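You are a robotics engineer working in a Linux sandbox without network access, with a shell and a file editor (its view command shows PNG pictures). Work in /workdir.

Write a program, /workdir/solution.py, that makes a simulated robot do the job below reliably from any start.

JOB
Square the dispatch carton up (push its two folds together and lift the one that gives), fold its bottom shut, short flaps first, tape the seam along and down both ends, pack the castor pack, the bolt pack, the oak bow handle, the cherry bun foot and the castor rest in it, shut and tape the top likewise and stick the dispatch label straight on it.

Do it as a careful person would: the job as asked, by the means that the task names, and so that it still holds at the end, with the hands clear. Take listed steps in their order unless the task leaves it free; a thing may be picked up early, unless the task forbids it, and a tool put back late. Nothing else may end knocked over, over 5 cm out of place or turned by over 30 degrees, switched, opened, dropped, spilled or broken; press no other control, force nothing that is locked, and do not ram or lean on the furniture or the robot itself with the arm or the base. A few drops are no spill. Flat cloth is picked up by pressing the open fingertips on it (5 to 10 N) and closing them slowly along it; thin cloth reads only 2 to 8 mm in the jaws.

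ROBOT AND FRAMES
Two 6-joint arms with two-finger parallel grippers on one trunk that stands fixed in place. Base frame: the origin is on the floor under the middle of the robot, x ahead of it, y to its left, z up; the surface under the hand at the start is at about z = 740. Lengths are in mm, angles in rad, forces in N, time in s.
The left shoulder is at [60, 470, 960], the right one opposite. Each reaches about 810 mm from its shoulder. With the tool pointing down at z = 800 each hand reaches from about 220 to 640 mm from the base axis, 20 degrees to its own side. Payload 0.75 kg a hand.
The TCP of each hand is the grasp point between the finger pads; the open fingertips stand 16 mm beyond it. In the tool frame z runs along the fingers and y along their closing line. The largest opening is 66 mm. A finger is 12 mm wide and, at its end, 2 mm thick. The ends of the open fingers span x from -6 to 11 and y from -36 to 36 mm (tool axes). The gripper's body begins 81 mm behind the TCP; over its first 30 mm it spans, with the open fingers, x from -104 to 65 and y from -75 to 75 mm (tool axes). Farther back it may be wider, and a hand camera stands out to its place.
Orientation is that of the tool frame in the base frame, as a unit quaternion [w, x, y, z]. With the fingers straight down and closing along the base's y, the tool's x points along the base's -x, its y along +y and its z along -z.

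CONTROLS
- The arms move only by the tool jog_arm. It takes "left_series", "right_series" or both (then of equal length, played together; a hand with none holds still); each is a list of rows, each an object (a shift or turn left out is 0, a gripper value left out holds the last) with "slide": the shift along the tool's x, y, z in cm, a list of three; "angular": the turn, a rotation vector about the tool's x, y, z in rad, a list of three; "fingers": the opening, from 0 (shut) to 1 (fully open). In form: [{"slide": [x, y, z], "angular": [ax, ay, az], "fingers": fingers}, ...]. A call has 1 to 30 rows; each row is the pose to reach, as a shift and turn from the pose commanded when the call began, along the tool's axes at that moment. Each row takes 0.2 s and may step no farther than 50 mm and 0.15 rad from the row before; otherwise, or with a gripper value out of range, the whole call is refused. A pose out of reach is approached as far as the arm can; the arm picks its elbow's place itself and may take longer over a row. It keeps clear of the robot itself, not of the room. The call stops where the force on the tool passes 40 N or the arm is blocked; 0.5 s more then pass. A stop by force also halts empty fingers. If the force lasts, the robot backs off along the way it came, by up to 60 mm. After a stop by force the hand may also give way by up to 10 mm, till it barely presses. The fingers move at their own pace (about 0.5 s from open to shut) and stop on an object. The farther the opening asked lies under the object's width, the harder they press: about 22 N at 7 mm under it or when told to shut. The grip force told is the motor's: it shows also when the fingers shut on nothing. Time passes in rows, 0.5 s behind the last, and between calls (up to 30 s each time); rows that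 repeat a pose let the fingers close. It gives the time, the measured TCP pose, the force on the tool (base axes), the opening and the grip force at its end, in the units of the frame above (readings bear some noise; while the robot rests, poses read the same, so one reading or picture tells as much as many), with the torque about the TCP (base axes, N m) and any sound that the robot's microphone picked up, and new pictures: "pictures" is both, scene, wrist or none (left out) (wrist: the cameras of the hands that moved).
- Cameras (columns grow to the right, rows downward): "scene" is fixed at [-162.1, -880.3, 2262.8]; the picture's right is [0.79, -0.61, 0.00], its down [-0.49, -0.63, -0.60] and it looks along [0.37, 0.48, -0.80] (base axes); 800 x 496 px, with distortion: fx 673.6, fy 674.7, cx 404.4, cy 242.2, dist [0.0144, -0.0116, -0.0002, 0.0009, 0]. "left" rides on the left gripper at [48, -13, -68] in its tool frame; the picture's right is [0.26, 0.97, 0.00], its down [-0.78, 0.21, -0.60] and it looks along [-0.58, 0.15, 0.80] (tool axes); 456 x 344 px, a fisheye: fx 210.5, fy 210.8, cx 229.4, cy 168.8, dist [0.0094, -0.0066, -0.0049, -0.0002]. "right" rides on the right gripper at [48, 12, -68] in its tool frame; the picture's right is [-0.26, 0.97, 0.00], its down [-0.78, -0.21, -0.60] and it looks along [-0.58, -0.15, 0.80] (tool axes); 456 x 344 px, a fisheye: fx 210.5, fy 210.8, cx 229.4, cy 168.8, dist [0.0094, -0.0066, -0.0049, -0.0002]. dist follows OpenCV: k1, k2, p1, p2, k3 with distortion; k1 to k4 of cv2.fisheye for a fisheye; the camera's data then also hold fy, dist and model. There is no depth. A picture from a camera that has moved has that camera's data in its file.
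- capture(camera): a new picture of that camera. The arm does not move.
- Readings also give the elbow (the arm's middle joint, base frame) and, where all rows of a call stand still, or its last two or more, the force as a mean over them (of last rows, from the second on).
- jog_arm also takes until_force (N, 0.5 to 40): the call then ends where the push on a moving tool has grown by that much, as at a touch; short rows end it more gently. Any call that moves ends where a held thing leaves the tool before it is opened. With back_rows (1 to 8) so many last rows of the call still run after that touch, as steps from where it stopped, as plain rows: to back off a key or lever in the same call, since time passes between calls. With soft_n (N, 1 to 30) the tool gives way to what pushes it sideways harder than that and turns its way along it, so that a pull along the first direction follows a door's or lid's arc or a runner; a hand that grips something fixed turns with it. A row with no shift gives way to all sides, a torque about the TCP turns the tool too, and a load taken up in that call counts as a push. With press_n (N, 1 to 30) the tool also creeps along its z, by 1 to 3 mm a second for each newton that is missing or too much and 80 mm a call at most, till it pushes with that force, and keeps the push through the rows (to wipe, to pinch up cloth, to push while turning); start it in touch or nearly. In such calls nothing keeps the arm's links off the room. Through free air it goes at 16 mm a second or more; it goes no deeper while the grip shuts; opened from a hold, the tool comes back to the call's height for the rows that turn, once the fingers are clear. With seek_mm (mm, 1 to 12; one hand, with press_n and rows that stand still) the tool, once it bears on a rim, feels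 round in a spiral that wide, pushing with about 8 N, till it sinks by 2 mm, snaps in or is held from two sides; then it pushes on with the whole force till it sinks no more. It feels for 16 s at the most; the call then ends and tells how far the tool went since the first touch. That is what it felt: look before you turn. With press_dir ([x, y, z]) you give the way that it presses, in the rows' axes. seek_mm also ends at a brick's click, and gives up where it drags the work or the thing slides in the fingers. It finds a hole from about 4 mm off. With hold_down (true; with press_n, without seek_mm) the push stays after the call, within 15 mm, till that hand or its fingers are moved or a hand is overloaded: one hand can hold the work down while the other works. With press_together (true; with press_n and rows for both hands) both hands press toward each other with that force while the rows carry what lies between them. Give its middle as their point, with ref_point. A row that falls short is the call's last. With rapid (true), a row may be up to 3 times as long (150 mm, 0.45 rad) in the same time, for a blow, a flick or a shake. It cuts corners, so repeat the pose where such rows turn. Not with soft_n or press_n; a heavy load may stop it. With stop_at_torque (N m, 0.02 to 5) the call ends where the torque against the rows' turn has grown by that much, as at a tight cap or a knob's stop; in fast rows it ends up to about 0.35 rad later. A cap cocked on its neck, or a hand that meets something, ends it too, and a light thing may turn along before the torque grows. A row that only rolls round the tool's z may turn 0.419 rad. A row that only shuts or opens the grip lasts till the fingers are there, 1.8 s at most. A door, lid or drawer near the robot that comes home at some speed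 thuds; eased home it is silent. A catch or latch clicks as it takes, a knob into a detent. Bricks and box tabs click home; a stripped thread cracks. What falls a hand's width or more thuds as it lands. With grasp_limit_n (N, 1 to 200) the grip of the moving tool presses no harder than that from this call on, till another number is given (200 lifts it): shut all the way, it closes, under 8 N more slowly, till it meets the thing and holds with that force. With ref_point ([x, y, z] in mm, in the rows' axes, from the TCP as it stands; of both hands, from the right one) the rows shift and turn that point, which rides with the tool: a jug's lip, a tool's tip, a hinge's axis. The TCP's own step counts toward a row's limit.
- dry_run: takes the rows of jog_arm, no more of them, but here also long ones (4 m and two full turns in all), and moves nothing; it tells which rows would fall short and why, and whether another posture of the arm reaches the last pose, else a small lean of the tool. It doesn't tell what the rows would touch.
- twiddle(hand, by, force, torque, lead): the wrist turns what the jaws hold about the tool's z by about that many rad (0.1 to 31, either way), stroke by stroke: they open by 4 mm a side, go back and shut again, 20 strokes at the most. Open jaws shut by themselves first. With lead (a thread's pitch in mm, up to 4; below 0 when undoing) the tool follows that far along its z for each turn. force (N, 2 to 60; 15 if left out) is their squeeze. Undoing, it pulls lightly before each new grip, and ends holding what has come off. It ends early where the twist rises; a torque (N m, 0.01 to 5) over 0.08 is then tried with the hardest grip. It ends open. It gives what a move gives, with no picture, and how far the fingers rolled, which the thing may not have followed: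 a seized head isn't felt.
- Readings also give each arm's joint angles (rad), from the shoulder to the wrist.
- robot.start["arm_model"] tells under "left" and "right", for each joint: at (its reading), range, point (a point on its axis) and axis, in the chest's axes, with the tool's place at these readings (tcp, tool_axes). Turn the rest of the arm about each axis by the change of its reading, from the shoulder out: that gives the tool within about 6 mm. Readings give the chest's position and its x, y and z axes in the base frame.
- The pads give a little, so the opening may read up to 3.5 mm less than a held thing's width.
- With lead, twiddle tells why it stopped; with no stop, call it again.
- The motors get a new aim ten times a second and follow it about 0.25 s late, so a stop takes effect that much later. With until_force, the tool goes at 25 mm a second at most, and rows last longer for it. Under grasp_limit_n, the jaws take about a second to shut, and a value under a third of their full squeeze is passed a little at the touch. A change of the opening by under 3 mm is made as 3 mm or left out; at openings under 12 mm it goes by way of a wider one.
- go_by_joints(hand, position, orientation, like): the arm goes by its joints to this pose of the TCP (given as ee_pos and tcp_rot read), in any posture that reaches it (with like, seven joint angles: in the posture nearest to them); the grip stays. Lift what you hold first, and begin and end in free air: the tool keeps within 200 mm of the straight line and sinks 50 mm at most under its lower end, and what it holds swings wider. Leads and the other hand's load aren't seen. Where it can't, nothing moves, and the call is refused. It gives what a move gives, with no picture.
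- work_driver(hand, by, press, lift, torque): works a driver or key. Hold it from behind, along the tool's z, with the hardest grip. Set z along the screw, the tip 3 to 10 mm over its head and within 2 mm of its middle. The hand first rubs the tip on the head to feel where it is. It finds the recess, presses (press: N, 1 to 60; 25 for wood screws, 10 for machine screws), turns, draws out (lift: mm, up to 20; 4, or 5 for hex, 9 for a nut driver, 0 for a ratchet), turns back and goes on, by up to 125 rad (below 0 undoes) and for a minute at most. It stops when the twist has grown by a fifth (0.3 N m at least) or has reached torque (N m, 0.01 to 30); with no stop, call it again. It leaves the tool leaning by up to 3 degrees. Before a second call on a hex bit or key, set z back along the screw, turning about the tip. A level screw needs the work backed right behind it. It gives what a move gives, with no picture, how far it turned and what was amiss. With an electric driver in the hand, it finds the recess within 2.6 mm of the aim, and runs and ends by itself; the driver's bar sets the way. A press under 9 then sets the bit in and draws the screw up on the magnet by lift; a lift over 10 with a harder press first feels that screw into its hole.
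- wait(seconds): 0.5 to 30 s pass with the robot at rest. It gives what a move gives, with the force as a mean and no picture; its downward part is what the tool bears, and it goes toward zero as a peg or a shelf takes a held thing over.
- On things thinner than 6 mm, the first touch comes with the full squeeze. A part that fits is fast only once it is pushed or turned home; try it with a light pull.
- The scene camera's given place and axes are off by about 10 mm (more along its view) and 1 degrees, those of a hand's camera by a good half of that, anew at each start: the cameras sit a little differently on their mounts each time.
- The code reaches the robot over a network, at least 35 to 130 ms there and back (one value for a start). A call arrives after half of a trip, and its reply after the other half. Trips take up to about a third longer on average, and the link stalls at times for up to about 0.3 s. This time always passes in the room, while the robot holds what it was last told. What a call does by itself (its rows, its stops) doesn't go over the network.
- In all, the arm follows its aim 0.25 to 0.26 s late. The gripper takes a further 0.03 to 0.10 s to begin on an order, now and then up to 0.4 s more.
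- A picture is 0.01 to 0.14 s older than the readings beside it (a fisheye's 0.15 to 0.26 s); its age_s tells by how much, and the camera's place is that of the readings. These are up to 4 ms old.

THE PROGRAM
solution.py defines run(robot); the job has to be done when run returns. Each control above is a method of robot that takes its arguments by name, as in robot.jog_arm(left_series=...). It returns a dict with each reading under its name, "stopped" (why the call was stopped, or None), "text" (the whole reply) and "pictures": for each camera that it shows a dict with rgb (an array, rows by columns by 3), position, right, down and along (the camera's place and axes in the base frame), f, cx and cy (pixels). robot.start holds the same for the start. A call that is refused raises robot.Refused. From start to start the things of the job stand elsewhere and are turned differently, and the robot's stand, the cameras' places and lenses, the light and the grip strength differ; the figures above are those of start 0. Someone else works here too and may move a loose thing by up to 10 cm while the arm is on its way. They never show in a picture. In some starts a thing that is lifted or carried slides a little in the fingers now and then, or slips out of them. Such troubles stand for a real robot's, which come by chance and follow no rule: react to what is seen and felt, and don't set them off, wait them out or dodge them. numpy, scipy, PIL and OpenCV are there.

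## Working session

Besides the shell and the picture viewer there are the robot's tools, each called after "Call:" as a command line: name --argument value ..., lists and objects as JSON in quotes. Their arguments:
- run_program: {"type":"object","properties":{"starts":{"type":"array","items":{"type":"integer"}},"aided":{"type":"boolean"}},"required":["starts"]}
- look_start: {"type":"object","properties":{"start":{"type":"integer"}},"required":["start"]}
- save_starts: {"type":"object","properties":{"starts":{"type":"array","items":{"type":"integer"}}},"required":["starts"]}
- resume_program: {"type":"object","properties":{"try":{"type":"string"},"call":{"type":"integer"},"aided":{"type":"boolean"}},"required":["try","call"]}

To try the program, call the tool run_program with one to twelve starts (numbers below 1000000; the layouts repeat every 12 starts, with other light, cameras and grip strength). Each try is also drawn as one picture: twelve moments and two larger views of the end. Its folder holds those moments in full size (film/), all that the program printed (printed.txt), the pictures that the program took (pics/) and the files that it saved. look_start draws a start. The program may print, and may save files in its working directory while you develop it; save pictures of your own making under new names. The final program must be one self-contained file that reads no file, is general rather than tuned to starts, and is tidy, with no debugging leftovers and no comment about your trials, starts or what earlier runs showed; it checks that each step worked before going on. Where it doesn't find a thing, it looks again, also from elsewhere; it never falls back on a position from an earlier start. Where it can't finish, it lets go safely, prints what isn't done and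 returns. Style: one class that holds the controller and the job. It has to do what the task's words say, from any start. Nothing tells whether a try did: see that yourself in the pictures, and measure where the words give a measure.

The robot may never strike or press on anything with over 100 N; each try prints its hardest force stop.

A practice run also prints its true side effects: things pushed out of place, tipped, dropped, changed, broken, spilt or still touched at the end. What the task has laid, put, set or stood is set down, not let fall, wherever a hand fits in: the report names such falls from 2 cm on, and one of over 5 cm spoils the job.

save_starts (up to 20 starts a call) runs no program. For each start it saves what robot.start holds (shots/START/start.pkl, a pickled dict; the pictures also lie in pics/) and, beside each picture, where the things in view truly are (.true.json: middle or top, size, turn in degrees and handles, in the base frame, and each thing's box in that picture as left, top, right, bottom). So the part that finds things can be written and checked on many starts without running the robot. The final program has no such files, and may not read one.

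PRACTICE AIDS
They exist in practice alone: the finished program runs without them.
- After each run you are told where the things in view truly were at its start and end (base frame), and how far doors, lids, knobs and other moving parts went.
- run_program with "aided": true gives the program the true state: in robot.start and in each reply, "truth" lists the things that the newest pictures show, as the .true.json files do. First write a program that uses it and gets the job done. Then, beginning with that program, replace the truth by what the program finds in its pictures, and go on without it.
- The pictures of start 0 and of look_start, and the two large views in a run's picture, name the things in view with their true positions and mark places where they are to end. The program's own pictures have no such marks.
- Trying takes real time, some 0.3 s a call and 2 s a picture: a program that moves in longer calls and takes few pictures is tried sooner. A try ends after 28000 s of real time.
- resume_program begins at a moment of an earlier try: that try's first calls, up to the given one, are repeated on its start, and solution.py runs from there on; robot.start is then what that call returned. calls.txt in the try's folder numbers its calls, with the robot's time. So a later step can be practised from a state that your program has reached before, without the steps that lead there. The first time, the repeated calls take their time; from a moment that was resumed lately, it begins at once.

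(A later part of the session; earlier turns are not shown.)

Call:
run_program --starts '[23,31,24,26,33,34,35,39]' --aided true

```text
start 23: the program ran to its end; ended at 758 s after 396 calls; force stops 0; side effects: none; picture: runs/085_start23/film.png
truly, at the start (base frame, mm): castor pack middle [684.0, 342.0, 757.0], turned -152.0 degrees; dispatch carton inside top [430.0, 19.0, 828.0], turned -102.0 degrees; bolt pack middle [466.0, 283.0, 755.0], turned -44.0 degrees; oak bow handle middle [673.0, 146.0, 755.0], turned -48.0 degrees; cherry bun foot middle [538.0, 418.0, 759.0], turned 165.0 degrees; castor rest middle [366.0, 281.0, 749.0], turned -48.0 degrees; dispatch label middle [444.0, -547.0, 815.0], turned -63.0 degrees; dispatch carton back bottom flap middle [347.0, -138.0, 752.0], turned to 0.0 degrees (shut 90.0, open 0.0); dispatch carton right bottom flap middle [344.0, -173.0, 745.0], turned to -0.0 degrees (shut 90.0, open 0.0); dispatch carton front bottom flap middle [382.0, 29.0, 742.0], turned to 0.0 degrees (shut 90.0, open 0.0); dispatch carton left bottom flap middle [393.0, 62.0, 749.0], turned to 0.0 degrees (shut 90.0, open 0.0); dispatch carton back wall middle [439.0, -157.0, 752.0], turned to 178.0 degrees (shut 90.0, open 0.0); dispatch carton right wall middle [432.0, -191.0, 745.0], turned to 2.0 degrees (shut 90.0, open 0.0); dispatch carton left wall middle [481.0, 44.0, 749.0], turned to 2.0 degrees (shut 90.0, open 0.0); dispatch carton back top flap middle [531.0, -176.0, 752.0], turned to 0.0 degrees (shut 90.0, open 0.0); dispatch carton right top flap middle [520.0, -210.0, 745.0], turned to -0.0 degrees (shut 90.0, open 0.0)
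truly, at the end (base frame, mm): dispatch label middle [396.0, -99.0, 845.0], turned 45.0 degrees; dispatch carton back top flap middle [396.0, -101.0, 843.0], turned to 90.2 degrees (shut 90.0, open 0.0); dispatch carton left top flap middle [371.0, -14.0, 839.0], turned to 89.9 degrees (shut 90.0, open 0.0); dispatch carton front top flap middle [457.0, -38.0, 843.0], turned to 90.2 degrees (shut 90.0, open 0.0); dispatch carton right top flap middle [482.0, -125.0, 839.0], turned to 89.9 degrees (shut 90.0, open 0.0); dispatch carton back wall middle [366.0, -132.0, 792.0], turned to 90.5 degrees (shut 90.0, open 0.0); dispatch carton left wall middle [340.0, 16.0, 792.0], turned to 89.5 degrees (shut 90.0, open 0.0); dispatch carton right wall middle [513.0, -156.0, 792.0], turned to 89.5 degrees (shut 90.0, open 0.0); red tape gun middle [566.0, -331.0, 769.0], turned -9.0 degrees; label feeder middle [467.0, -536.0, 777.0], turned -63.0 degrees
truly, parts that move: dispatch carton back bottom flap turns from 90 (shut) to 0 (open) degrees: 0 at the start, -1.5 to 90.3 on the way, 90 at the end; dispatch carton right bottom flap turns from 90 (shut) to 0 (open) degrees: -0 at the start, -0 to 147.3 on the way, 89.7 at the end; dispatch carton front bottom flap turns from 90 (shut) to 0 (open) degrees: 0 at the start, -1.4 to 90.3 on the way, 90 at the end; dispatch carton left bottom flap turns from 90 (shut) to 0 (open) degrees: 0 at the start, 0 to 147.4 on the way, 89.7 at the end; dispatch carton back wall turns from 90 (shut) to 0 (open) degrees: 178 at the start, 45 to 178 on the way, 90.5 at the end; dispatch carton right wall turns from 90 (shut) to 0 (open) degrees: 2 at the start, 2 to 135 on the way, 89.5 at the end; dispatch carton left wall turns from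 90 (shut) to 0 (open) degrees: 2 at the start, 2 to 135 on the way, 89.5 at the end; dispatch carton back top flap turns from 90 (shut) to 0 (open) degrees: 0 at the start, -2.1 to 90.3 on the way, 90.2 at the end
The carton is packed, taped and labelled.

start 31: the program ran to its end; ended at 734 s after 387 calls; force stops 0; side effects: none; picture: runs/085_start31/film.png
truly, at the start (base frame, mm): dispatch carton middle [386.0, 64.0, 742.0], turned -89.0 degrees; castor pack middle [464.0, 357.0, 757.0], turned 163.0 degrees; dispatch carton inside top [342.0, 64.0, 828.0], turned -89.0 degrees; bolt pack middle [363.0, 249.0, 755.0], turned 115.0 degrees; oak bow handle middle [298.0, 413.0, 755.0], turned -171.0 degrees; cherry bun foot middle [489.0, 244.0, 759.0], turned -170.0 degrees; castor rest middle [571.0, 243.0, 749.0], turned 67.0 degrees; dispatch label middle [606.0, -395.0, 815.0], turned -95.0 degrees; dispatch carton back wall middle [389.0, -105.0, 752.0], turned to 178.0 degrees (shut 90.0, open 0.0); dispatch carton back bottom flap middle [295.0, -107.0, 752.0], turned to 0.0 degrees (shut 90.0, open 0.0); dispatch carton back top flap middle [482.0, -104.0, 752.0], turned to 0.0 degrees (shut 90.0, open 0.0); dispatch carton front bottom flap middle [292.0, 63.0, 742.0], turned to 0.0 degrees (shut 90.0, open 0.0); dispatch carton left wall middle [386.0, 100.0, 749.0], turned to 2.0 degrees (shut 90.0, open 0.0); dispatch carton left bottom flap middle [296.0, 98.0, 749.0], turned to 0.0 degrees (shut 90.0, open 0.0); dispatch carton front top flap middle [480.0, 66.0, 742.0], turned to 0.0 degrees (shut 90.0, open 0.0); dispatch carton left top flap middle [476.0, 101.0, 749.0], turned to 0.0 degrees (shut 90.0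, open 0.0)
truly, at the end (base frame, mm): dispatch carton middle [481.0, -4.0, 792.0], turned -44.0 degrees; dispatch label middle [391.0, -98.0, 845.0], turned 47.0 degrees; dispatch carton back top flap middle [393.0, -101.0, 843.0], turned to 90.2 degrees (shut 90.0, open 0.0); dispatch carton left top flap middle [365.0, -13.0, 839.0], turned to 89.9 degrees (shut 90.0, open 0.0); dispatch carton front top flap middle [451.0, -35.0, 843.0], turned to 90.2 degrees (shut 90.0, open 0.0); dispatch carton right top flap middle [478.0, -123.0, 839.0], turned to 89.9 degrees (shut 90.0, open 0.0); dispatch carton back wall middle [363.0, -132.0, 792.0], turned to 91.2 degrees (shut 90.0, open 0.0); dispatch carton left wall middle [334.0, 16.0, 792.0], turned to 88.8 degrees (shut 90.0, open 0.0); dispatch carton right wall middle [510.0, -152.0, 792.0], turned to 88.8 degrees (shut 90.0, open 0.0); red tape gun middle [399.0, -318.0, 769.0], turned -9.0 degrees; label feeder middle [632.0, -397.0, 777.0], turned -95.0 degrees; leaflet middle [766.0, -96.0, 873.0], turned -89.0 degrees
truly, parts that move: dispatch carton back wall turns from 90 (shut) to 0 (open) degrees: 178 at the start, 45 to 178 on the way, 91.2 at the end; dispatch carton back bottom flap turns from 90 (shut) to 0 (open) degrees: 0 at the start, -1.5 to 90.3 on the way, 90 at the end; dispatch carton back top flap turns from 90 (shut) to 0 (open) degrees: 0 at the start, -1.3 to 90.3 on the way, 90.2 at the end; dispatch carton front bottom flap turns from 90 (shut) to 0 (open) degrees: 0 at the start, -1.5 to 90.3 on the way, 90 at the end; dispatch carton left wall turns from 90 (shut) to 0 (open) degrees: 2 at the start, 2 to 135 on the way, 88.8 at the end; dispatch carton left bottom flap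 turns from 90 (shut) to 0 (open) degrees: 0 at the start, 0 to 148.1 on the way, 89.7 at the end; dispatch carton front top flap turns from 90 (shut) to 0 (open) degrees: 0 at the start, 0 to 90.3 on the way, 90.2 at the end; dispatch carton left top flap turns from 90 (shut) to 0 (open) degrees: 0 at the start, 0 to 147.1 on the way, 89.9 at the end
The carton is packed, taped and labelled.

start 24: the program ran to its end; ended at 921 s after 508 calls; force stops 0; side effects: none; picture: runs/085_start24/film.png
truly, at the start (base frame, mm): dispatch carton middle [472.0, 57.0, 742.0], turned -105.0 degrees; castor pack middle [459.0, 400.0, 757.0], turned 156.0 degrees; dispatch carton inside top [429.0, 69.0, 828.0], turned -105.0 degrees; bolt pack middle [564.0, 266.0, 755.0], turned -123.0 degrees; oak bow handle middle [423.0, 285.0, 755.0], turned 104.0 degrees; cherry bun foot middle [670.0, 282.0, 759.0], turned -176.0 degrees; castor rest middle [324.0, 364.0, 749.0], turned -139.0 degrees; dispatch label middle [463.0, -498.0, 815.0], turned -86.0 degrees; dispatch carton back bottom flap middle [336.0, -81.0, 752.0], turned to 0.0 degrees (shut 90.0, open 0.0); dispatch carton back wall middle [427.0, -106.0, 752.0], turned to 178.0 degrees (shut 90.0, open 0.0); dispatch carton front bottom flap middle [382.0, 82.0, 742.0], turned to 0.0 degrees (shut 90.0, open 0.0); dispatch carton back top flap middle [517.0, -131.0, 752.0], turned to 0.0 degrees (shut 90.0, open 0.0); dispatch carton left bottom flap middle [395.0, 115.0, 749.0], turned to 0.0 degrees (shut 90.0, open 0.0); dispatch carton left wall middle [481.0, 91.0, 749.0], turned to 2.0 degrees (shut 90.0, open 0.0); dispatch carton front top flap middle [562.0, 32.0, 742.0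], turned to 0.0 degrees (shut 90.0, open 0.0); dispatch carton left top flap middle [568.0, 67.0, 749.0], turned to 0.0 degrees (shut 90.0, open 0.0)
truly, at the end (base frame, mm): dispatch carton middle [485.0, -4.0, 792.0], turned -44.0 degrees; dispatch label middle [391.0, -97.0, 845.0], turned 47.0 degrees; dispatch carton back top flap middle [396.0, -100.0, 843.0], turned to 90.2 degrees (shut 90.0, open 0.0); dispatch carton left top flap middle [369.0, -12.0, 839.0], turned to 89.9 degrees (shut 90.0, open 0.0); dispatch carton front top flap middle [455.0, -35.0, 843.0], turned to 90.2 degrees (shut 90.0, open 0.0); dispatch carton right top flap middle [481.0, -123.0, 839.0], turned to 89.9 degrees (shut 90.0, open 0.0); dispatch carton back wall middle [366.0, -130.0, 792.0], turned to 90.9 degrees (shut 90.0, open 0.0); dispatch carton left wall middle [338.0, 18.0, 792.0], turned to 89.1 degrees (shut 90.0, open 0.0); dispatch carton right wall middle [513.0, -152.0, 792.0], turned to 89.1 degrees (shut 90.0, open 0.0); red tape gun middle [544.0, -323.0, 769.0], turned 1.0 degrees; label feeder middle [489.0, -496.0, 777.0], turned -86.0 degrees
truly, parts that move: dispatch carton back bottom flap turns from 90 (shut) to 0 (open) degrees: 0 at the start, -1.2 to 90.3 on the way, 90 at the end; dispatch carton back wall turns from 90 (shut) to 0 (open) degrees: 178 at the start, 45 to 178 on the way, 90.9 at the end; dispatch carton front bottom flap turns from 90 (shut) to 0 (open) degrees: 0 at the start, -1.3 to 90.3 on the way, 90 at the end; dispatch carton back top flap turns from 90 (shut) to 0 (open) degrees: 0 at the start, -1.8 to 90.3 on the way, 90.2 at the end; dispatch carton left bottom flap turns from 90 (shut) to 0 (open) degrees: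 0 at the start, 0 to 147.4 on the way, 89.7 at the end; dispatch carton left wall turns from 90 (shut) to 0 (open) degrees: 2 at the start, 2 to 135 on the way, 89.1 at the end; dispatch carton front top flap turns from 90 (shut) to 0 (open) degrees: 0 at the start, 0 to 90.3 on the way, 90.2 at the end; dispatch carton left top flap turns from 90 (shut) to 0 (open) degrees: 0 at the start, 0 to 147.1 on the way, 89.9 at the end
The carton is packed, taped and labelled.

start 26: the program ran to its end; ended at 739 s after 379 calls; force stops 0; side effects: none; picture: runs/085_start26/film.png
truly, at the start (base frame, mm): dispatch carton middle [503.0, 18.0, 742.0], turned -106.0 degrees; castor pack middle [547.0, 270.0, 757.0], turned 10.0 degrees; dispatch carton inside top [460.0, 31.0, 828.0], turned -106.0 degrees; bolt pack middle [555.0, 386.0, 755.0], turned 56.0 degrees; oak bow handle middle [428.0, 295.0, 755.0], turned -97.0 degrees; cherry bun foot middle [360.0, 216.0, 759.0], turned -51.0 degrees; castor rest middle [354.0, 338.0, 749.0], turned 138.0 degrees; dispatch label middle [678.0, -512.0, 815.0], turned -82.0 degrees; dispatch carton back bottom flap middle [365.0, -118.0, 752.0], turned to 0.0 degrees (shut 90.0, open 0.0); dispatch carton left bottom flap middle [426.0, 77.0, 749.0], turned to 0.0 degrees (shut 90.0, open 0.0); dispatch carton front bottom flap middle [413.0, 45.0, 742.0], turned to 0.0 degrees (shut 90.0, open 0.0); dispatch carton back wall middle [455.0, -145.0, 752.0], turned to 178.0 degrees (shut 90.0, open 0.0); dispatch carton left wall middle [513.0, 52.0, 749.0], turned to 2.0 degrees (shut 90.0, open 0.0); dispatch carton back top flap middle [545.0, -171.0, 752.0], turned to 0.0 degrees (shut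 90.0, open 0.0); dispatch carton front top flap middle [593.0, -8.0, 742.0], turned to 0.0 degrees (shut 90.0, open 0.0); dispatch carton left top flap middle [599.0, 26.0, 749.0], turned to 0.0 degrees (shut 90.0, open 0.0)
truly, at the end (base frame, mm): dispatch carton middle [480.0, -19.0, 792.0], turned -43.0 degrees; dispatch label middle [391.0, -116.0, 845.0], turned 47.0 degrees; dispatch carton back top flap middle [391.0, -115.0, 843.0], turned to 90.2 degrees (shut 90.0, open 0.0); dispatch carton left top flap middle [364.0, -29.0, 839.0], turned to 89.9 degrees (shut 90.0, open 0.0); dispatch carton front top flap middle [450.0, -51.0, 843.0], turned to 90.2 degrees (shut 90.0, open 0.0); dispatch carton right top flap middle [478.0, -137.0, 839.0], turned to 89.9 degrees (shut 90.0, open 0.0); dispatch carton back wall middle [362.0, -147.0, 792.0], turned to 90.6 degrees (shut 90.0, open 0.0); dispatch carton left wall middle [332.0, 1.0, 792.0], turned to 89.4 degrees (shut 90.0, open 0.0); dispatch carton right wall middle [509.0, -167.0, 792.0], turned to 89.4 degrees (shut 90.0, open 0.0); red tape gun middle [554.0, -338.0, 769.0], turned -7.0 degrees
truly, parts that move: dispatch carton back bottom flap turns from 90 (shut) to 0 (open) degrees: 0 at the start, -1.5 to 90.3 on the way, 90 at the end; dispatch carton left bottom flap turns from 90 (shut) to 0 (open) degrees: 0 at the start, 0 to 147.2 on the way, 89.8 at the end; dispatch carton front bottom flap turns from 90 (shut) to 0 (open) degrees: 0 at the start, -1.5 to 90.3 on the way, 90 at the end; dispatch carton back wall turns from 90 (shut) to 0 (open) degrees: 178 at the start, 45 to 178 on the way, 90.6 at the end; dispatch carton left wall turns from 90 (shut) to 0 (open) degrees: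 2 at the start, 2 to 135 on the way, 89.4 at the end; dispatch carton back top flap turns from 90 (shut) to 0 (open) degrees: 0 at the start, -4.4 to 90.3 on the way, 90.2 at the end; dispatch carton front top flap turns from 90 (shut) to 0 (open) degrees: 0 at the start, 0 to 90.3 on the way, 90.2 at the end; dispatch carton left top flap turns from 90 (shut) to 0 (open) degrees: 0 at the start, 0 to 147.1 on the way, 89.9 at the end
The carton is packed, taped and labelled.

start 33: the program ran to its end; ended at 802 s after 408 calls; force stops 0; side effects: none; picture: runs/085_start33/film.png
truly, at the start (base frame, mm): castor pack middle [703.0, 250.0, 757.0], turned 24.0 degrees; dispatch carton inside top [444.0, 72.0, 828.0], turned -92.0 degrees; bolt pack middle [426.0, 306.0, 755.0], turned 176.0 degrees; oak bow handle middle [503.0, 432.0, 755.0], turned -30.0 degrees; cherry bun foot middle [686.0, 160.0, 759.0], turned 110.0 degrees; castor rest middle [582.0, 293.0, 749.0], turned 8.0 degrees; dispatch label middle [738.0, -459.0, 815.0], turned -74.0 degrees; dispatch carton back bottom flap middle [389.0, -96.0, 752.0], turned to 0.0 degrees (shut 90.0, open 0.0); dispatch carton right bottom flap middle [392.0, -132.0, 745.0], turned to -0.0 degrees (shut 90.0, open 0.0); dispatch carton front bottom flap middle [395.0, 73.0, 742.0], turned to 0.0 degrees (shut 90.0, open 0.0); dispatch carton back wall middle [483.0, -99.0, 752.0], turned to 178.0 degrees (shut 90.0, open 0.0); dispatch carton left bottom flap middle [400.0, 108.0, 749.0], turned to 0.0 degrees (shut 90.0, open 0.0); dispatch carton right wall middle [482.0, -135.0, 745.0], turned to 2.0 degrees (shut 90.0, open 0.0); dispatch carton left wall middle [489.0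, 106.0, 749.0], turned to 2.0 degrees (shut 90.0, open 0.0); dispatch carton back top flap middle [577.0, -102.0, 752.0], turned to 0.0 degrees (shut 90.0, open 0.0); dispatch carton right top flap middle [572.0, -137.0, 745.0], turned to -0.0 degrees (shut 90.0, open 0.0)
truly, at the end (base frame, mm): dispatch carton middle [484.0, -24.0, 792.0], turned -45.0 degrees; dispatch label middle [391.0, -117.0, 845.0], turned 46.0 degrees; dispatch carton back top flap middle [390.0, -114.0, 843.0], turned to 90.2 degrees (shut 90.0, open 0.0); dispatch carton left top flap middle [366.0, -29.0, 839.0], turned to 90.0 degrees (shut 90.0, open 0.0); dispatch carton front top flap middle [454.0, -55.0, 843.0], turned to 90.2 degrees (shut 90.0, open 0.0); dispatch carton right top flap middle [478.0, -139.0, 839.0], turned to 90.0 degrees (shut 90.0, open 0.0); dispatch carton back wall middle [359.0, -144.0, 792.0], turned to 88.9 degrees (shut 90.0, open 0.0); dispatch carton left wall middle [336.0, 2.0, 792.0], turned to 91.1 degrees (shut 90.0, open 0.0); dispatch carton right wall middle [508.0, -171.0, 792.0], turned to 91.1 degrees (shut 90.0, open 0.0); red tape gun middle [662.0, -292.0, 769.0], turned -1.0 degrees
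truly, parts that move: dispatch carton back bottom flap turns from 90 (shut) to 0 (open) degrees: 0 at the start, -0.5 to 90.3 on the way, 90 at the end; dispatch carton right bottom flap turns from 90 (shut) to 0 (open) degrees: -0 at the start, -0 to 147.3 on the way, 89.8 at the end; dispatch carton front bottom flap turns from 90 (shut) to 0 (open) degrees: 0 at the start, -0.4 to 90.3 on the way, 90 at the end; dispatch carton back wall turns from 90 (shut) to 0 (open) degrees: 178 at the start, 45 to 178 on the way, 88.9 at the end; dispatch carton left bottom flap turns from 90 (shut) to 0 (open) degrees: 0 at the start, 0 to 147.9 on the way, 89.8 at the end; dispatch carton right wall turns from 90 (shut) to 0 (open) degrees: 2 at the start, 2 to 135 on the way, 91.1 at the end; dispatch carton left wall turns from 90 (shut) to 0 (open) degrees: 2 at the start, 2 to 135 on the way, 91.1 at the end; dispatch carton back top flap turns from 90 (shut) to 0 (open) degrees: 0 at the start, -3.4 to 90.3 on the way, 90.2 at the end
The carton is packed, taped and labelled.

start 34: the program ran to its end; ended at 725 s after 355 calls; force stops 0; side effects: none; picture: runs/085_start34/film.png
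truly, at the start (base frame, mm): dispatch carton middle [440.0, 40.0, 742.0], turned -90.0 degrees; castor pack middle [640.0, 226.0, 757.0], turned 125.0 degrees; dispatch carton inside top [395.0, 40.0, 828.0], turned -90.0 degrees; bolt pack middle [482.0, 369.0, 755.0], turned -172.0 degrees; oak bow handle middle [429.0, 223.0, 755.0], turned -171.0 degrees; cherry bun foot middle [325.0, 225.0, 759.0], turned -90.0 degrees; castor rest middle [356.0, 353.0, 749.0], turned -173.0 degrees; dispatch label middle [525.0, -490.0, 815.0], turned -90.0 degrees; dispatch carton front bottom flap middle [346.0, 40.0, 742.0], turned to 0.0 degrees (shut 90.0, open 0.0); dispatch carton back bottom flap middle [346.0, -130.0, 752.0], turned to 0.0 degrees (shut 90.0, open 0.0); dispatch carton left bottom flap middle [350.0, 75.0, 749.0], turned to 0.0 degrees (shut 90.0, open 0.0); dispatch carton back wall middle [440.0, -130.0, 752.0], turned to 178.0 degrees (shut 90.0, open 0.0); dispatch carton left wall middle [440.0, 75.0, 749.0], turned to 2.0 degrees (shut 90.0, open 0.0); dispatch carton left top flap middle [530.0, 75.0, 749.0], turned to 0.0 degrees (shut 90.0, open 0.0); dispatch carton front top flap middle [534.0, 40.0, 742.0], turned to 0.0 degrees (shut 90.0, open 0.0); dispatch carton back top flap middle [534.0, -130.0, 752.0], turned to 0.0 degrees (shut 90.0, open 0.0)
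truly, at the end (base frame, mm): dispatch carton middle [447.0, -72.0, 792.0], turned -46.0 degrees; bolt pack middle [391.0, -132.0, 760.0], turned 131.0 degrees; dispatch label middle [525.0, -490.0, 815.0], turned -90.0 degrees; dispatch carton right top flap middle [439.0, -186.0, 840.0], turned to 88.3 degrees (shut 90.0, open 0.0); dispatch carton back top flap middle [318.0, -189.0, 886.0], turned to -0.4 degrees (shut 90.0, open 0.0); dispatch carton front top flap middle [440.0, -79.0, 885.0], turned to 12.9 degrees (shut 90.0, open 0.0); dispatch carton left top flap middle [326.0, -75.0, 847.0], turned to 80.2 degrees (shut 90.0, open 0.0); dispatch carton right wall middle [468.0, -218.0, 792.0], turned to 92.0 degrees (shut 90.0, open 0.0); dispatch carton left wall middle [298.0, -43.0, 792.0], turned to 92.0 degrees (shut 90.0, open 0.0); red tape gun middle [445.0, -353.0, 769.0], turned -3.0 degrees; dispatch carton back wall middle [318.0, -189.0, 792.0], turned to 88.0 degrees (shut 90.0, open 0.0); dispatch carton right bottom flap middle [439.0, -186.0, 745.0], turned to 89.7 degrees (shut 90.0, open 0.0); label feeder middle [551.0, -490.0, 777.0], turned -90.0 degrees
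truly, parts that move: dispatch carton front bottom flap turns from 90 (shut) to 0 (open) degrees: 0 at the start, -1.5 to 90.3 on the way, 90 at the end; dispatch carton back bottom flap turns from 90 (shut) to 0 (open) degrees: 0 at the start, -1.5 to 90.3 on the way, 90 at the end; dispatch carton left bottom flap turns from 90 (shut) to 0 (open) degrees: 0 at the start, 0 to 147.7 on the way, 89.7 at the end; dispatch carton back wall turns from 90 (shut) to 0 (open) degrees: 178 at the start, 45 to 178 on the way, 88 at the end; dispatch carton left wall turns from 90 (shut) to 0 (open) degrees: 2 at the start, 2 to 135 on the way, 92 at the end; dispatch carton left top flap turns from 90 (shut) to 0 (open) degrees: 0 at the start, 0 to 135.7 on the way, 80.2 at the end; dispatch carton front top flap turns from 90 (shut) to 0 (open) degrees: 0 at the start, 0 to 32.7 on the way, 12.9 at the end; dispatch carton back top flap turns from 90 (shut) to 0 (open) degrees: 0 at the start, -10.3 to 6.6 on the way, -0.4 at the end
Not done: stopped because a move ended early: the arm fell short; still to do: fold its top shut, tape the top, label it.

start 35: the program ran to its end; ended at 743 s after 386 calls; force stops 0; side effects: none; picture: runs/085_start35/film.png
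truly, at the start (base frame, mm): dispatch carton middle [474.0, 9.0, 742.0], turned -102.0 degrees; castor pack middle [684.0, 342.0, 757.0], turned -152.0 degrees; dispatch carton inside top [430.0, 19.0, 828.0], turned -102.0 degrees; bolt pack middle [466.0, 283.0, 755.0], turned -44.0 degrees; oak bow handle middle [673.0, 146.0, 755.0], turned -48.0 degrees; cherry bun foot middle [538.0, 418.0, 759.0], turned 165.0 degrees; castor rest middle [366.0, 281.0, 749.0], turned -48.0 degrees; dispatch label middle [444.0, -547.0, 815.0], turned -63.0 degrees; dispatch carton back bottom flap middle [347.0, -138.0, 752.0], turned to 0.0 degrees (shut 90.0, open 0.0); dispatch carton back wall middle [439.0, -157.0, 752.0], turned to 178.0 degrees (shut 90.0, open 0.0); dispatch carton front bottom flap middle [382.0, 29.0, 742.0], turned to 0.0 degrees (shut 90.0, open 0.0); dispatch carton left bottom flap middle [393.0, 62.0, 749.0], turned to 0.0 degrees (shut 90.0, open 0.0); dispatch carton left wall middle [481.0, 44.0, 749.0], turned to 2.0 degrees (shut 90.0, open 0.0); dispatch carton back top flap middle [531.0, -176.0, 752.0], turned to 0.0 degrees (shut 90.0, open 0.0); dispatch carton front top flap middle [566.0, -10.0, 742.0], turned to 0.0 degrees (shut 90.0, open 0.0); dispatch carton left top flap middle [569.0, 25.0, 749.0], turned to 0.0 degrees (shut 90.0, open 0.0)
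truly, at the end (base frame, mm): dispatch carton middle [481.0, -25.0, 792.0], turned -45.0 degrees; dispatch label middle [392.0, -121.0, 845.0], turned 45.0 degrees; dispatch carton left top flap middle [366.0, -33.0, 839.0], turned to 90.0 degrees (shut 90.0, open 0.0); dispatch carton back top flap middle [393.0, -122.0, 843.0], turned to 90.2 degrees (shut 90.0, open 0.0); dispatch carton front top flap middle [450.0, -56.0, 843.0], turned to 90.2 degrees (shut 90.0, open 0.0); dispatch carton right top flap middle [477.0, -145.0, 839.0], turned to 90.0 degrees (shut 90.0, open 0.0); dispatch carton back wall middle [362.0, -153.0, 792.0], turned to 91.8 degrees (shut 90.0, open 0.0); dispatch carton left wall middle [335.0, -4.0, 792.0], turned to 88.2 degrees (shut 90.0, open 0.0); dispatch carton right wall middle [508.0, -175.0, 792.0], turned to 88.2 degrees (shut 90.0, open 0.0); red tape gun middle [550.0, -328.0, 769.0], turned -9.0 degrees; label feeder middle [467.0, -536.0, 777.0], turned -63.0 degrees
truly, parts that move: dispatch carton back bottom flap turns from 90 (shut) to 0 (open) degrees: 0 at the start, -1.5 to 90.3 on the way, 90 at the end; dispatch carton back wall turns from 90 (shut) to 0 (open) degrees: 178 at the start, 45 to 178 on the way, 91.8 at the end; dispatch carton front bottom flap turns from 90 (shut) to 0 (open) degrees: 0 at the start, -1.4 to 90.3 on the way, 90 at the end; dispatch carton left bottom flap turns from 90 (shut) to 0 (open) degrees: 0 at the start, 0 to 147.6 on the way, 89.8 at the end; dispatch carton left wall turns from 90 (shut) to 0 (open) degrees: 2 at the start, 2 to 135 on the way, 88.2 at the end; dispatch carton back top flap turns from 90 (shut) to 0 (open) degrees: 0 at the start, -1.4 to 90.3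 on the way, 90.2 at the end; dispatch carton front top flap turns from 90 (shut) to 0 (open) degrees: 0 at the start, 0 to 90.3 on the way, 90.2 at the end; dispatch carton left top flap turns from 90 (shut) to 0 (open) degrees: 0 at the start, 0 to 147.1 on the way, 90 at the end
The carton is packed, taped and labelled.

start 39: the program ran to its end; ended at 622 s after 341 calls; force stops 0; side effects: none; picture: runs/085_start39/film.png
truly, at the start (base frame, mm): castor pack middle [647.0, 286.0, 757.0], turned -155.0 degrees; dispatch carton inside top [449.0, 32.0, 828.0], turned -111.0 degrees; bolt pack middle [469.0, 291.0, 755.0], turned 47.0 degrees; oak bow handle middle [533.0, 409.0, 755.0], turned 169.0 degrees; cherry bun foot middle [372.0, 220.0, 759.0], turned -95.0 degrees; castor rest middle [377.0, 318.0, 749.0], turned 26.0 degrees; dispatch label middle [580.0, -527.0, 815.0], turned -94.0 degrees; dispatch carton left bottom flap middle [420.0, 81.0, 749.0], turned to 0.0 degrees (shut 90.0, open 0.0); dispatch carton front bottom flap middle [403.0, 50.0, 742.0], turned to 0.0 degrees (shut 90.0, open 0.0); dispatch carton back bottom flap middle [342.0, -108.0, 752.0], turned to 0.0 degrees (shut 90.0, open 0.0); dispatch carton right bottom flap middle [333.0, -143.0, 745.0], turned to -0.0 degrees (shut 90.0, open 0.0); dispatch carton left wall middle [503.0, 49.0, 749.0], turned to 2.0 degrees (shut 90.0, open 0.0); dispatch carton back wall middle [429.0, -142.0, 752.0], turned to 178.0 degrees (shut 90.0, open 0.0); dispatch carton right wall middle [416.0, -175.0, 745.0], turned to 2.0 degrees (shut 90.0, open 0.0); dispatch carton left top flap middle [587.0, 16.0, 749.0], turned to 0.0 degrees (shut 90.0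, open 0.0); dispatch carton back top flap middle [517.0, -176.0, 752.0], turned to 0.0 degrees (shut 90.0, open 0.0)
truly, at the end (base frame, mm): dispatch carton middle [539.0, 14.0, 792.0], turned -46.0 degrees; castor pack middle [521.0, -7.0, 764.0], turned 137.0 degrees; oak bow handle middle [418.0, -87.0, 762.0], turned 138.0 degrees; cherry bun foot middle [474.0, -50.0, 794.0], turned -99.0 degrees; castor rest middle [424.0, -13.0, 757.0], turned -2.0 degrees; dispatch label middle [580.0, -527.0, 815.0], turned -94.0 degrees; dispatch carton back top flap middle [412.0, -104.0, 886.0], turned to 0.6 degrees (shut 90.0, open 0.0); dispatch carton front top flap middle [523.0, -1.0, 880.0], turned to 31.1 degrees (shut 90.0, open 0.0); dispatch carton left top flap middle [420.0, 11.0, 844.0], turned to 83.5 degrees (shut 90.0, open 0.0); dispatch carton right top flap middle [531.0, -101.0, 840.0], turned to 88.5 degrees (shut 90.0, open 0.0); dispatch carton left wall middle [391.0, 43.0, 792.0], turned to 91.0 degrees (shut 90.0, open 0.0); dispatch carton back wall middle [412.0, -104.0, 792.0], turned to 89.0 degrees (shut 90.0, open 0.0); dispatch carton right wall middle [560.0, -133.0, 792.0], turned to 91.0 degrees (shut 90.0, open 0.0); dispatch carton left bottom flap middle [420.0, 11.0, 745.0], turned to 89.7 degrees (shut 90.0, open 0.0); dispatch carton right bottom flap middle [531.0, -101.0, 745.0], turned to 89.7 degrees (shut 90.0, open 0.0); red tape gun middle [565.0, -370.0, 769.0], turned -4.0 degrees
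truly, parts that move: dispatch carton left bottom flap turns from 90 (shut) to 0 (open) degrees: 0 at the start, 0 to 148.5 on the way, 89.7 at the end; dispatch carton front bottom flap turns from 90 (shut) to 0 (open) degrees: 0 at the start, -1.5 to 90.3 on the way, 90 at the end; dispatch carton back bottom flap turns from 90 (shut) to 0 (open) degrees: 0 at the start, -1.5 to 90.3 on the way, 90 at the end; dispatch carton right bottom flap turns from 90 (shut) to 0 (open) degrees: -0 at the start, -0 to 148.1 on the way, 89.7 at the end; dispatch carton left wall turns from 90 (shut) to 0 (open) degrees: 2 at the start, 2 to 135 on the way, 91 at the end; dispatch carton back wall turns from 90 (shut) to 0 (open) degrees: 178 at the start, 45 to 178 on the way, 89 at the end; dispatch carton right wall turns from 90 (shut) to 0 (open) degrees: 2 at the start, 2 to 135 on the way, 91 at the end; dispatch carton left top flap turns from 90 (shut) to 0 (open) degrees: 0 at the start, 0 to 135.7 on the way, 83.5 at the end
Not done: stopped because the right hand cannot reach [ 590. -177.  885.]; still to do: fold its top shut, tape the top, label it.
```

```bash
cd /workdir && ls dev && wc -l dev/p?.py && dev/sum runs/085_start34 runs/085_start39 2>&1 | cut -c1-260 | head -120
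```

```text
L
core.py
e.py
e0.py
e1.py
e_dry.py
e_full.py
e_gun.py
e_run.py
e_tape.py
e_x.py
ed.py
end.py
film.py
fit1.py
fit2.py
fitk.py
guns.pkl
last.py
lat.py
lay.py
lg
lib.py
mall
mk.sh
mock.py
mont.py
moves.py
p0.py
p1.py
p2.py
p3.py
p4.py
p5.py
p6.py
p7.py
p8.py
rec.py
resume.txt
scan.py
sum
tgun.py
tsurvey.py
vlib.py
zdev.py
  445 dev/p0.py
  328 dev/p1.py
  185 dev/p2.py
  146 dev/p3.py
  155 dev/p4.py
  200 dev/p5.py
  183 dev/p6.py
   99 dev/p7.py
   86 dev/p8.py
 1827 total
== runs/085_start34: Not done: stopped because a move ended early: the arm fell short; still to do: fold its top shut, tape the top, label it.
 fit 60 [417.6 -38.9 91.9 -16.9] q0.28 err [26.6 -33.9 -1.1] [0.2 -0.4 -0.3] [20.6 14.4 -4.8]
 fit 99 [416.1 -86.9 132.5 3.5] q0.49 err [-1.4 -5.4 -1.5] [-3.1 -3.5 1.8] [1.5 1.6 1.4]
 fit 150 [417.1 -88.3 134.9 2 ] q0.55 err [0.1 -5.3 0.9] [-2.3 -2.8 -0.1] [2.4 -0 -1.4]
 !! the oak bow handle was not gripped properly
263 castor rest pc [0, -62, 24] y0 t0 | pb [-9, 1, 21] y-1 t3 | ho [10, 60, 22] y1 t0 | fc [-1, -1, 54] y32 t3 | rc [66, 1, 17] y27 t0
 >> 291 stopped in row 2 (left hand): the arm was blocked; the commanded pose is now the measured one
 !! g a move ended early: stopped in row 2 (left hand): the arm was blocked; the commanded pose is now the measured one
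 >> 295 heard: thud, thud
 fit 297 [382.1 -137.7 133.9 1.6] q0.57 err [-0.4 -7.2 -0.1] [-0.3 -0.8 0 ] [0.2 0.6 -0 ]
 !! g a move ended early: the arm fell short
 !! g a move ended early: the arm fell short
 !! g a move ended early: the arm fell short
 !! g a move ended early: the arm fell short
 !! g a move ended early: the arm fell short
 !! g a move ended early: the arm fell short
 !! g a move ended early: the arm fell short
 !! g a move ended early: the arm fell short
Traceback run:1822 shut:1748 insist:746 g:1968 fold_long_flaps:1246 bring_to:1193 insist:746 g:1968 shift:1183 carry:1137 both:1110 move:645 play:1960 play:617 Trouble('a move ended early: the arm fell short')
real 998 s, sim 725 s
== runs/085_start39: Not done: stopped because the right hand cannot reach [ 590. -177.  885.]; still to do: fold its top shut, tape the top, label it.
 item 192 castor p [648 284.4 26.4] q0.58 err [1 -1.6] 1.4
250 castor rest pc [-1, -62, 24] y0 t0 | pb [-8, 3, 21] y-1 t3 | ho [7, 64, 22] y-1 t0 | fc [-4, 3, 54] y-54 t3 | rc [60, 5, 17] y46 t0
 !! g a long flap did not come down flat
 fit 292 [475.8 -47.7 133.8 1.2] q0.44 err [0.3 -2.7 -0.2] [0.5 -0.3 0 ] [-3.8 -8.6 -4.5]
 fit 292 [477.2 -47 134.4 1.6] q0.44 err [1.7 -2 0.4] [0.6 -0.1 -0 ] [-4.7 -9.2 -4.7]
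 fit 295 [477.5 -47.9 134.3 0.8] q0.44 err [2 -2.9 0.3] [0.5 0.3 -0.3] [-4.3 -5.1 -0.3]
 fit 295 [477.4 -47.9 134.3 0.9] q0.56 err [1.9 -2.9 0.3] [0.5 0.3 -0.3] [-4.2 -5.3 -1.9]
 !! g the right hand cannot reach [593 -176 885]
 !! g the right hand cannot reach [591 -176 885]
 !! g the right hand cannot reach [591 -176 885]
 !! g the right hand cannot reach [591 -176 885]
 !! g the right hand cannot reach [591 -177 885]
 !! g the right hand cannot reach [590 -177 885]
 !! g the right hand cannot reach [590 -177 885]
 !! g the right hand cannot reach [590 -177 885]
Traceback run:1822 shut:1748 insist:746 g:1968 fold_long_flaps:1246 bring_to:1193 insist:746 g:1968 shift:1183 carry:1136 swing:686 Trouble('the right hand cannot reach [590 -177 885]')
real 886 s, sim 622 s
```

```bash
cd /workdir && cat dev/p4.py dev/p8.py
```

```text
    # ------------------------------------------------------------ carrying the carton

    def both(self, *ways, **options):
        """Move through waypoints that are each given for the same hands."""
        return self.move({h: [w[h] for w in ways] for h in ways[0]}, **options)

    def carry(self, stages, spot, tilt, opening, force=7):
        """Press both hands on the end walls, at a spot (across, up), and take the carton through
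        stages (middle, heading, roll about the seam, push downward)."""
        def hand(h, spin, stage, force=0, out=0, up=0):
            middle, head, roll, down = stage
            a, b, c = (Rz(head) @ Rx(roll)).T
            inward = -SIDE[h] * a
            R = axes(inward * cosd(tilt) + c * sind(tilt), spin * np.cross(c, inward))
            if not opening:
                R = Rz(min(0, 110 - head)) @ R
            tip = middle - inward * (LENGTH / 2 + 3 + out) + spot[0] * b + spot[1] * c + up * Z
            return at_tip(tip, R, opening, force * inward - down * Z)

        def route(h, spin):
            return [hand(h, spin, stages[0], out=35, up=50)] + [hand(h, spin, stage) for stage in stages]

        def merit(h, spin):
            lowest = min((p + HAND_OUTLINE @ R.T)[:, 2].min() for p, R, *_ in route(h, spin))
            return self.posture(h, route(h, spin))[0] + min(0, lowest - TABLE - 55) / 100

        def hands(stage, **how):
            return {h: hand(h, spins[h], stage, **how) for h in HANDS}

        spins = {h: max((1, -1), key=lambda spin: merit(h, spin)) for h in HANDS}
        self.swing({h: route(h, spins[h]) for h in HANDS})
        self.both(hands(stages[0], out=20))
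        self.both(hands(stages[0]), hands(stages[0], force=force), step=10)
        if (abs(norm((self.tip("left") - self.tip("right"))[:2]) - LENGTH - 2 * BOARD) > 16
                or max(self.pose(h)[0][2] - self.goal[h][0][2] for h in HANDS) > 20):
            raise Trouble("the hands did not meet the carton's ends")
        if stages[-1][2] != self.roll:
            self.expect(stages[-1][2] % 360)
        self.both(*[hands(stage, force=force) for stage in stages[1:-1]], step=25)
        self.both(hands(stages[-1], force=force), step=8)
        self.box = vec(*stages[-1][0][:2], stages[-1][1])
        self.both(hands(stages[-1]), hands(stages[-1], out=15), hands(stages[-1], out=30, up=40), step=15)

    def blend(self, place, k, height):
        """Middle and heading of the carton a part of the way to another place."""
        x, y, head = self.box + k * (place - self.box)
        return vec(x, y, TABLE + height), head

    def tumble(self):
        """Tip the carton a quarter turn away from the robot, over an edge that stays on the
        table, and bring it back to MIDDLE."""
        start = self.roll
        edge, spot, tilt = {90: (vec(0, -88, REACH), (52, 0), 8), 180: (vec(0, 88, REACH), (-52, 0), 8),
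                            270: (vec(0, 88, -53), (-52, 42), -14)}[start]
        pivot = vec(440, MIDDLE[1], TABLE)
        arc = [(pivot - Rz(90) @ Rx(roll) @ edge, 90, roll) for roll in range(start, start + 91, 10)]
        before, after = arc[0][0][2] - TABLE, arc[-1][0][2] - TABLE
        stages = [(*self.blend(vec(*arc[0][0][:2], 90), k, before + up), start, 0)
                  for k, up in ((0, 0), (0, 8), (0.5, 8), (1, 8))]
        stages += [(*stage, 1.5) for stage in arc]
        stages += [(vec(x, MIDDLE[1], TABLE + after + up), 90, start + 90, 0)
                   for x, up in ((arc[-1][0][0], 6), (MIDDLE[0], 6), (MIDDLE[0], 0))]
        self.carry(stages, spot, tilt, 44)
        self.find_box()

    def turn_to(self, roll):
        for _ in range(6):
            if self.roll == roll:
                return
            self.insist(self.tumble)
        raise Trouble("the carton could not be turned over")

    def shift(self, place):
        """Slide the standing carton to another place."""
        spot, tilt = (-22, 8) if self.roll else (38, -14)
        stages = [(*self.blend(place, k, CENTRE_HEIGHT[self.roll] + up), self.roll, 0)
                  for k, up in ((0, 0), (0, 8), (0.33, 8), (0.67, 8), (1, 8), (1, 0))]
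        self.carry(stages, (0, spot), tilt, 0)
        self.find_box()

    def is_at(self, place, slack=20):
        return norm(self.box[:2] - place[:2]) < slack and abs(self.box[2] - place[2]) < slack / 2.5

    def bring_to(self, place):
        for _ in range(4):
            if self.is_at(place):
                return
            self.insist(self.shift, place)
        raise Trouble("the carton could not be moved")

    # ------------------------------------------------------------ flaps

    def finger(self, point, R, opening=0, push=(0, 0, 0)):
        """Fingertips at a point of the standing carton's frame (along, across, up)."""
        S = Rz(self.box[2])
        return at_tip(vec(*self.box[:2], TABLE) + S @ vec(*point), S @ R, opening, S @ vec(*push))

    def fold_short_flaps(self):
        """Take both short flaps well past level, so that they spring back to it."""
        def at(angle, out=0, up=0, force=1):
            radius = np.interp(angle, [0, 90], [60, 48])
            along = LENGTH / 2 - radius * sind(angle) + 6 * cosd(angle) + out
            high = self.rim - 4 + radius * cosd(angle) + 6 * sind(angle) + up
            push = force * min(3.5, angle / 14)
            lean = np.interp(angle, [0, 90, 140, 160], [42, 32, 15, 3])
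            return {h: self.finger((SIDE[h] * along, 0, high), leaning(90 + 90 * SIDE[h], lean, -135 * SIDE[h]), 0,
                                   (-SIDE[h] * push * cosd(angle), 0, -push * sind(angle))) for h in HANDS}

        self.bring_to(MIDDLE)
        ways = [at(0, 35)] + [at(angle) for angle in range(0, 161, 10)]
        self.swing({h: [w[h] for w in ways] for h in HANDS})
        self.both(*ways[1:], step=15)
        self.call("wait", seconds=6)
        depth = max(self.on_box(self.tip(h))[2] for h in HANDS)
        self.show('140 depth %.0f' % depth)
        self.both(at(115, force=0.5), at(90, 0, 10, 0), at(90, 20, 35, 0), at(90, 90, 110, 0), step=25)
        self.bends[self.upper, 0] = 89
        if not self.find_box() or depth > -25:
            raise Trouble("the short flaps were not creased")

    def fold_long_flaps(self):
        """The right hand holds the carton by one long flap while the left creases the other, and
        the left holds it down while the right creases its own."""
        def at(h, inward, up, angle=0, push=0):
            R = leaning(-90, 35, 90) if h == "right" else Rx(18) @ leaning(180, 30)
            return self.finger((SIDE[h] * 18, SIDE[h] * (inward - WIDTH / 2), self.rim + up), R, 0,
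                               push * vec(0, SIDE[h] * cosd(angle), -sind(angle)))

        def hold(up, opening):
            return self.finger((-25, WIDTH / 2 + 2, self.rim + 58 + up), leaning(0, 0, 180), opening)

        def crease(h):
            for way in ((8, 66, 10, 3), (28, 64, 27, 3.7), (45, 53, 45, 3.7), (57, 38, 60, 3.7), (61, 22, 75, 4)):
                self.move({h: [at(h, *way)]}, step=15)
                self.make_up(h)
            self.move({h: [at(h, 60, 6, 90, 5), at(h, 60, 5, 90, 11)]}, step=10)
            self.show('flat %.0f' % self.on_box(self.tip(h))[2])
            if not -12 < self.on_box(self.tip(h))[2] < 16:
                raise Trouble("a long flap did not come down flat")

        self.bring_to(BENCH)
        self.swing({"left": [at("left", -30, 125), at("left", 60, 5)], "right": [hold(70, 50), at("right", 60, 5)]})
        self.move({"left": [at("left", -25, 66)], "right": [hold(0, 50)]})
        self.grip({"right": 0}, 4)
        self.expect(self.roll, self.upper, (89, 52))
        crease("left")
        self.move({"right": [hold(0, 30)] * 2 + [hold(45, 30), at("right", -35, 110), at("right", -25, 66)]})
        crease("right")
        self.call("wait", seconds=3)
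        self.trim = {h: np.zeros(6) for h in HANDS}
        self.move({h: [at(h, 55, 10, 90, 3), at(h, 35, 45), at(h, 0, 110)] for h in HANDS}, step=20)
        if not self.find_box():
            raise Trouble("the long flaps were not creased")


    # ------------------------------------------------------------ the job

    def shut(self):
        """Fold the upper end of the standing carton shut, short flaps first."""
        self.insist(self.fold_short_flaps)
        self.insist(self.fold_long_flaps)

    def lay_tape(self):
        self.return_gun()
        self.bring_to(BENCH)
        self.take_gun()
        self.find_box()
        if not self.is_at(BENCH, 40):
            raise Trouble("the carton has moved")
        self.tape()

    def return_gun(self):
        if not self.gun_rest:
            return
        if self.width("right") < HANDLE / 2 or not self.holds("right"):
            self.forget_load("right")
            self.take_gun()
        self.put_gun_back()

    def seal(self):
        """Tape the upper end, and go over it again where that has left gaps."""
        for _ in range(3):
            self.insist(self.lay_tape, tries=4)
            self.insist(self.return_gun)
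            if not self.insist(self.bare_spots):
                return
            self.P('  !! bare')
        self.flaws.append(f"the tape on the {('bottom', 'top')[self.upper]} has gaps")

    def close_bottom(self):
        self.turn_to(180)
        self.shut()

    def turn_over(self):
        self.bring_to(MIDDLE)
        self.turn_to(0)

    def put_label_on(self):
        if not self.holds("right"):
            self.bring_to(DESK)
        if not self.label_laid:
            if not self.holds("right"):
                self.take_label()
            self.find_box()
            self.lay_label()
        self.rub_label()
        return self.label_skew()

    def label(self):
        if self.insist(self.put_label_on) > 8:
            self.flaws.append("the label lies askew")

    def let_go(self):
        """Put down what the hands hold, as well as can be, and take them clear."""
        self.draw_back()
        try:
            if self.gun_rest and self.width("right") > HANDLE / 2:
                self.put_gun_back()
            if self.holds("left"):
                sole, R = self.carried["left"].mean(0), leaning(0, 12)
                ways = [(vec(400, 330, TABLE + up) - R @ sole, R) for up in (150, 0)]
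                self.swing({"left": ways})
                self.move({"left": ways[1:]}, step=10)
            self.grip({h: FULL_OPEN for h in HANDS})
        except Trouble:
            pass
        self.draw_back()

    def run(self):
        steps = (("square the carton up", self.square_up), ("fold its bottom shut", self.close_bottom),
                 ("tape the bottom", self.seal), ("stand it upright", self.turn_over), ("pack it", self.pack),
                 ("fold its top shut", self.shut), ("tape the top", self.seal), ("label it", self.label))
        for k, (_, step) in enumerate(steps):
            try:
                step()
            except Trouble as trouble:
                self.let_go()
                self.flaws.append(f"stopped because {trouble}; still to do: {', '.join(s for s, _ in steps[k:])}")
                break
        print(f"Not done: {'; '.join(self.flaws)}." if self.flaws else "The carton is packed, taped and labelled.")
```

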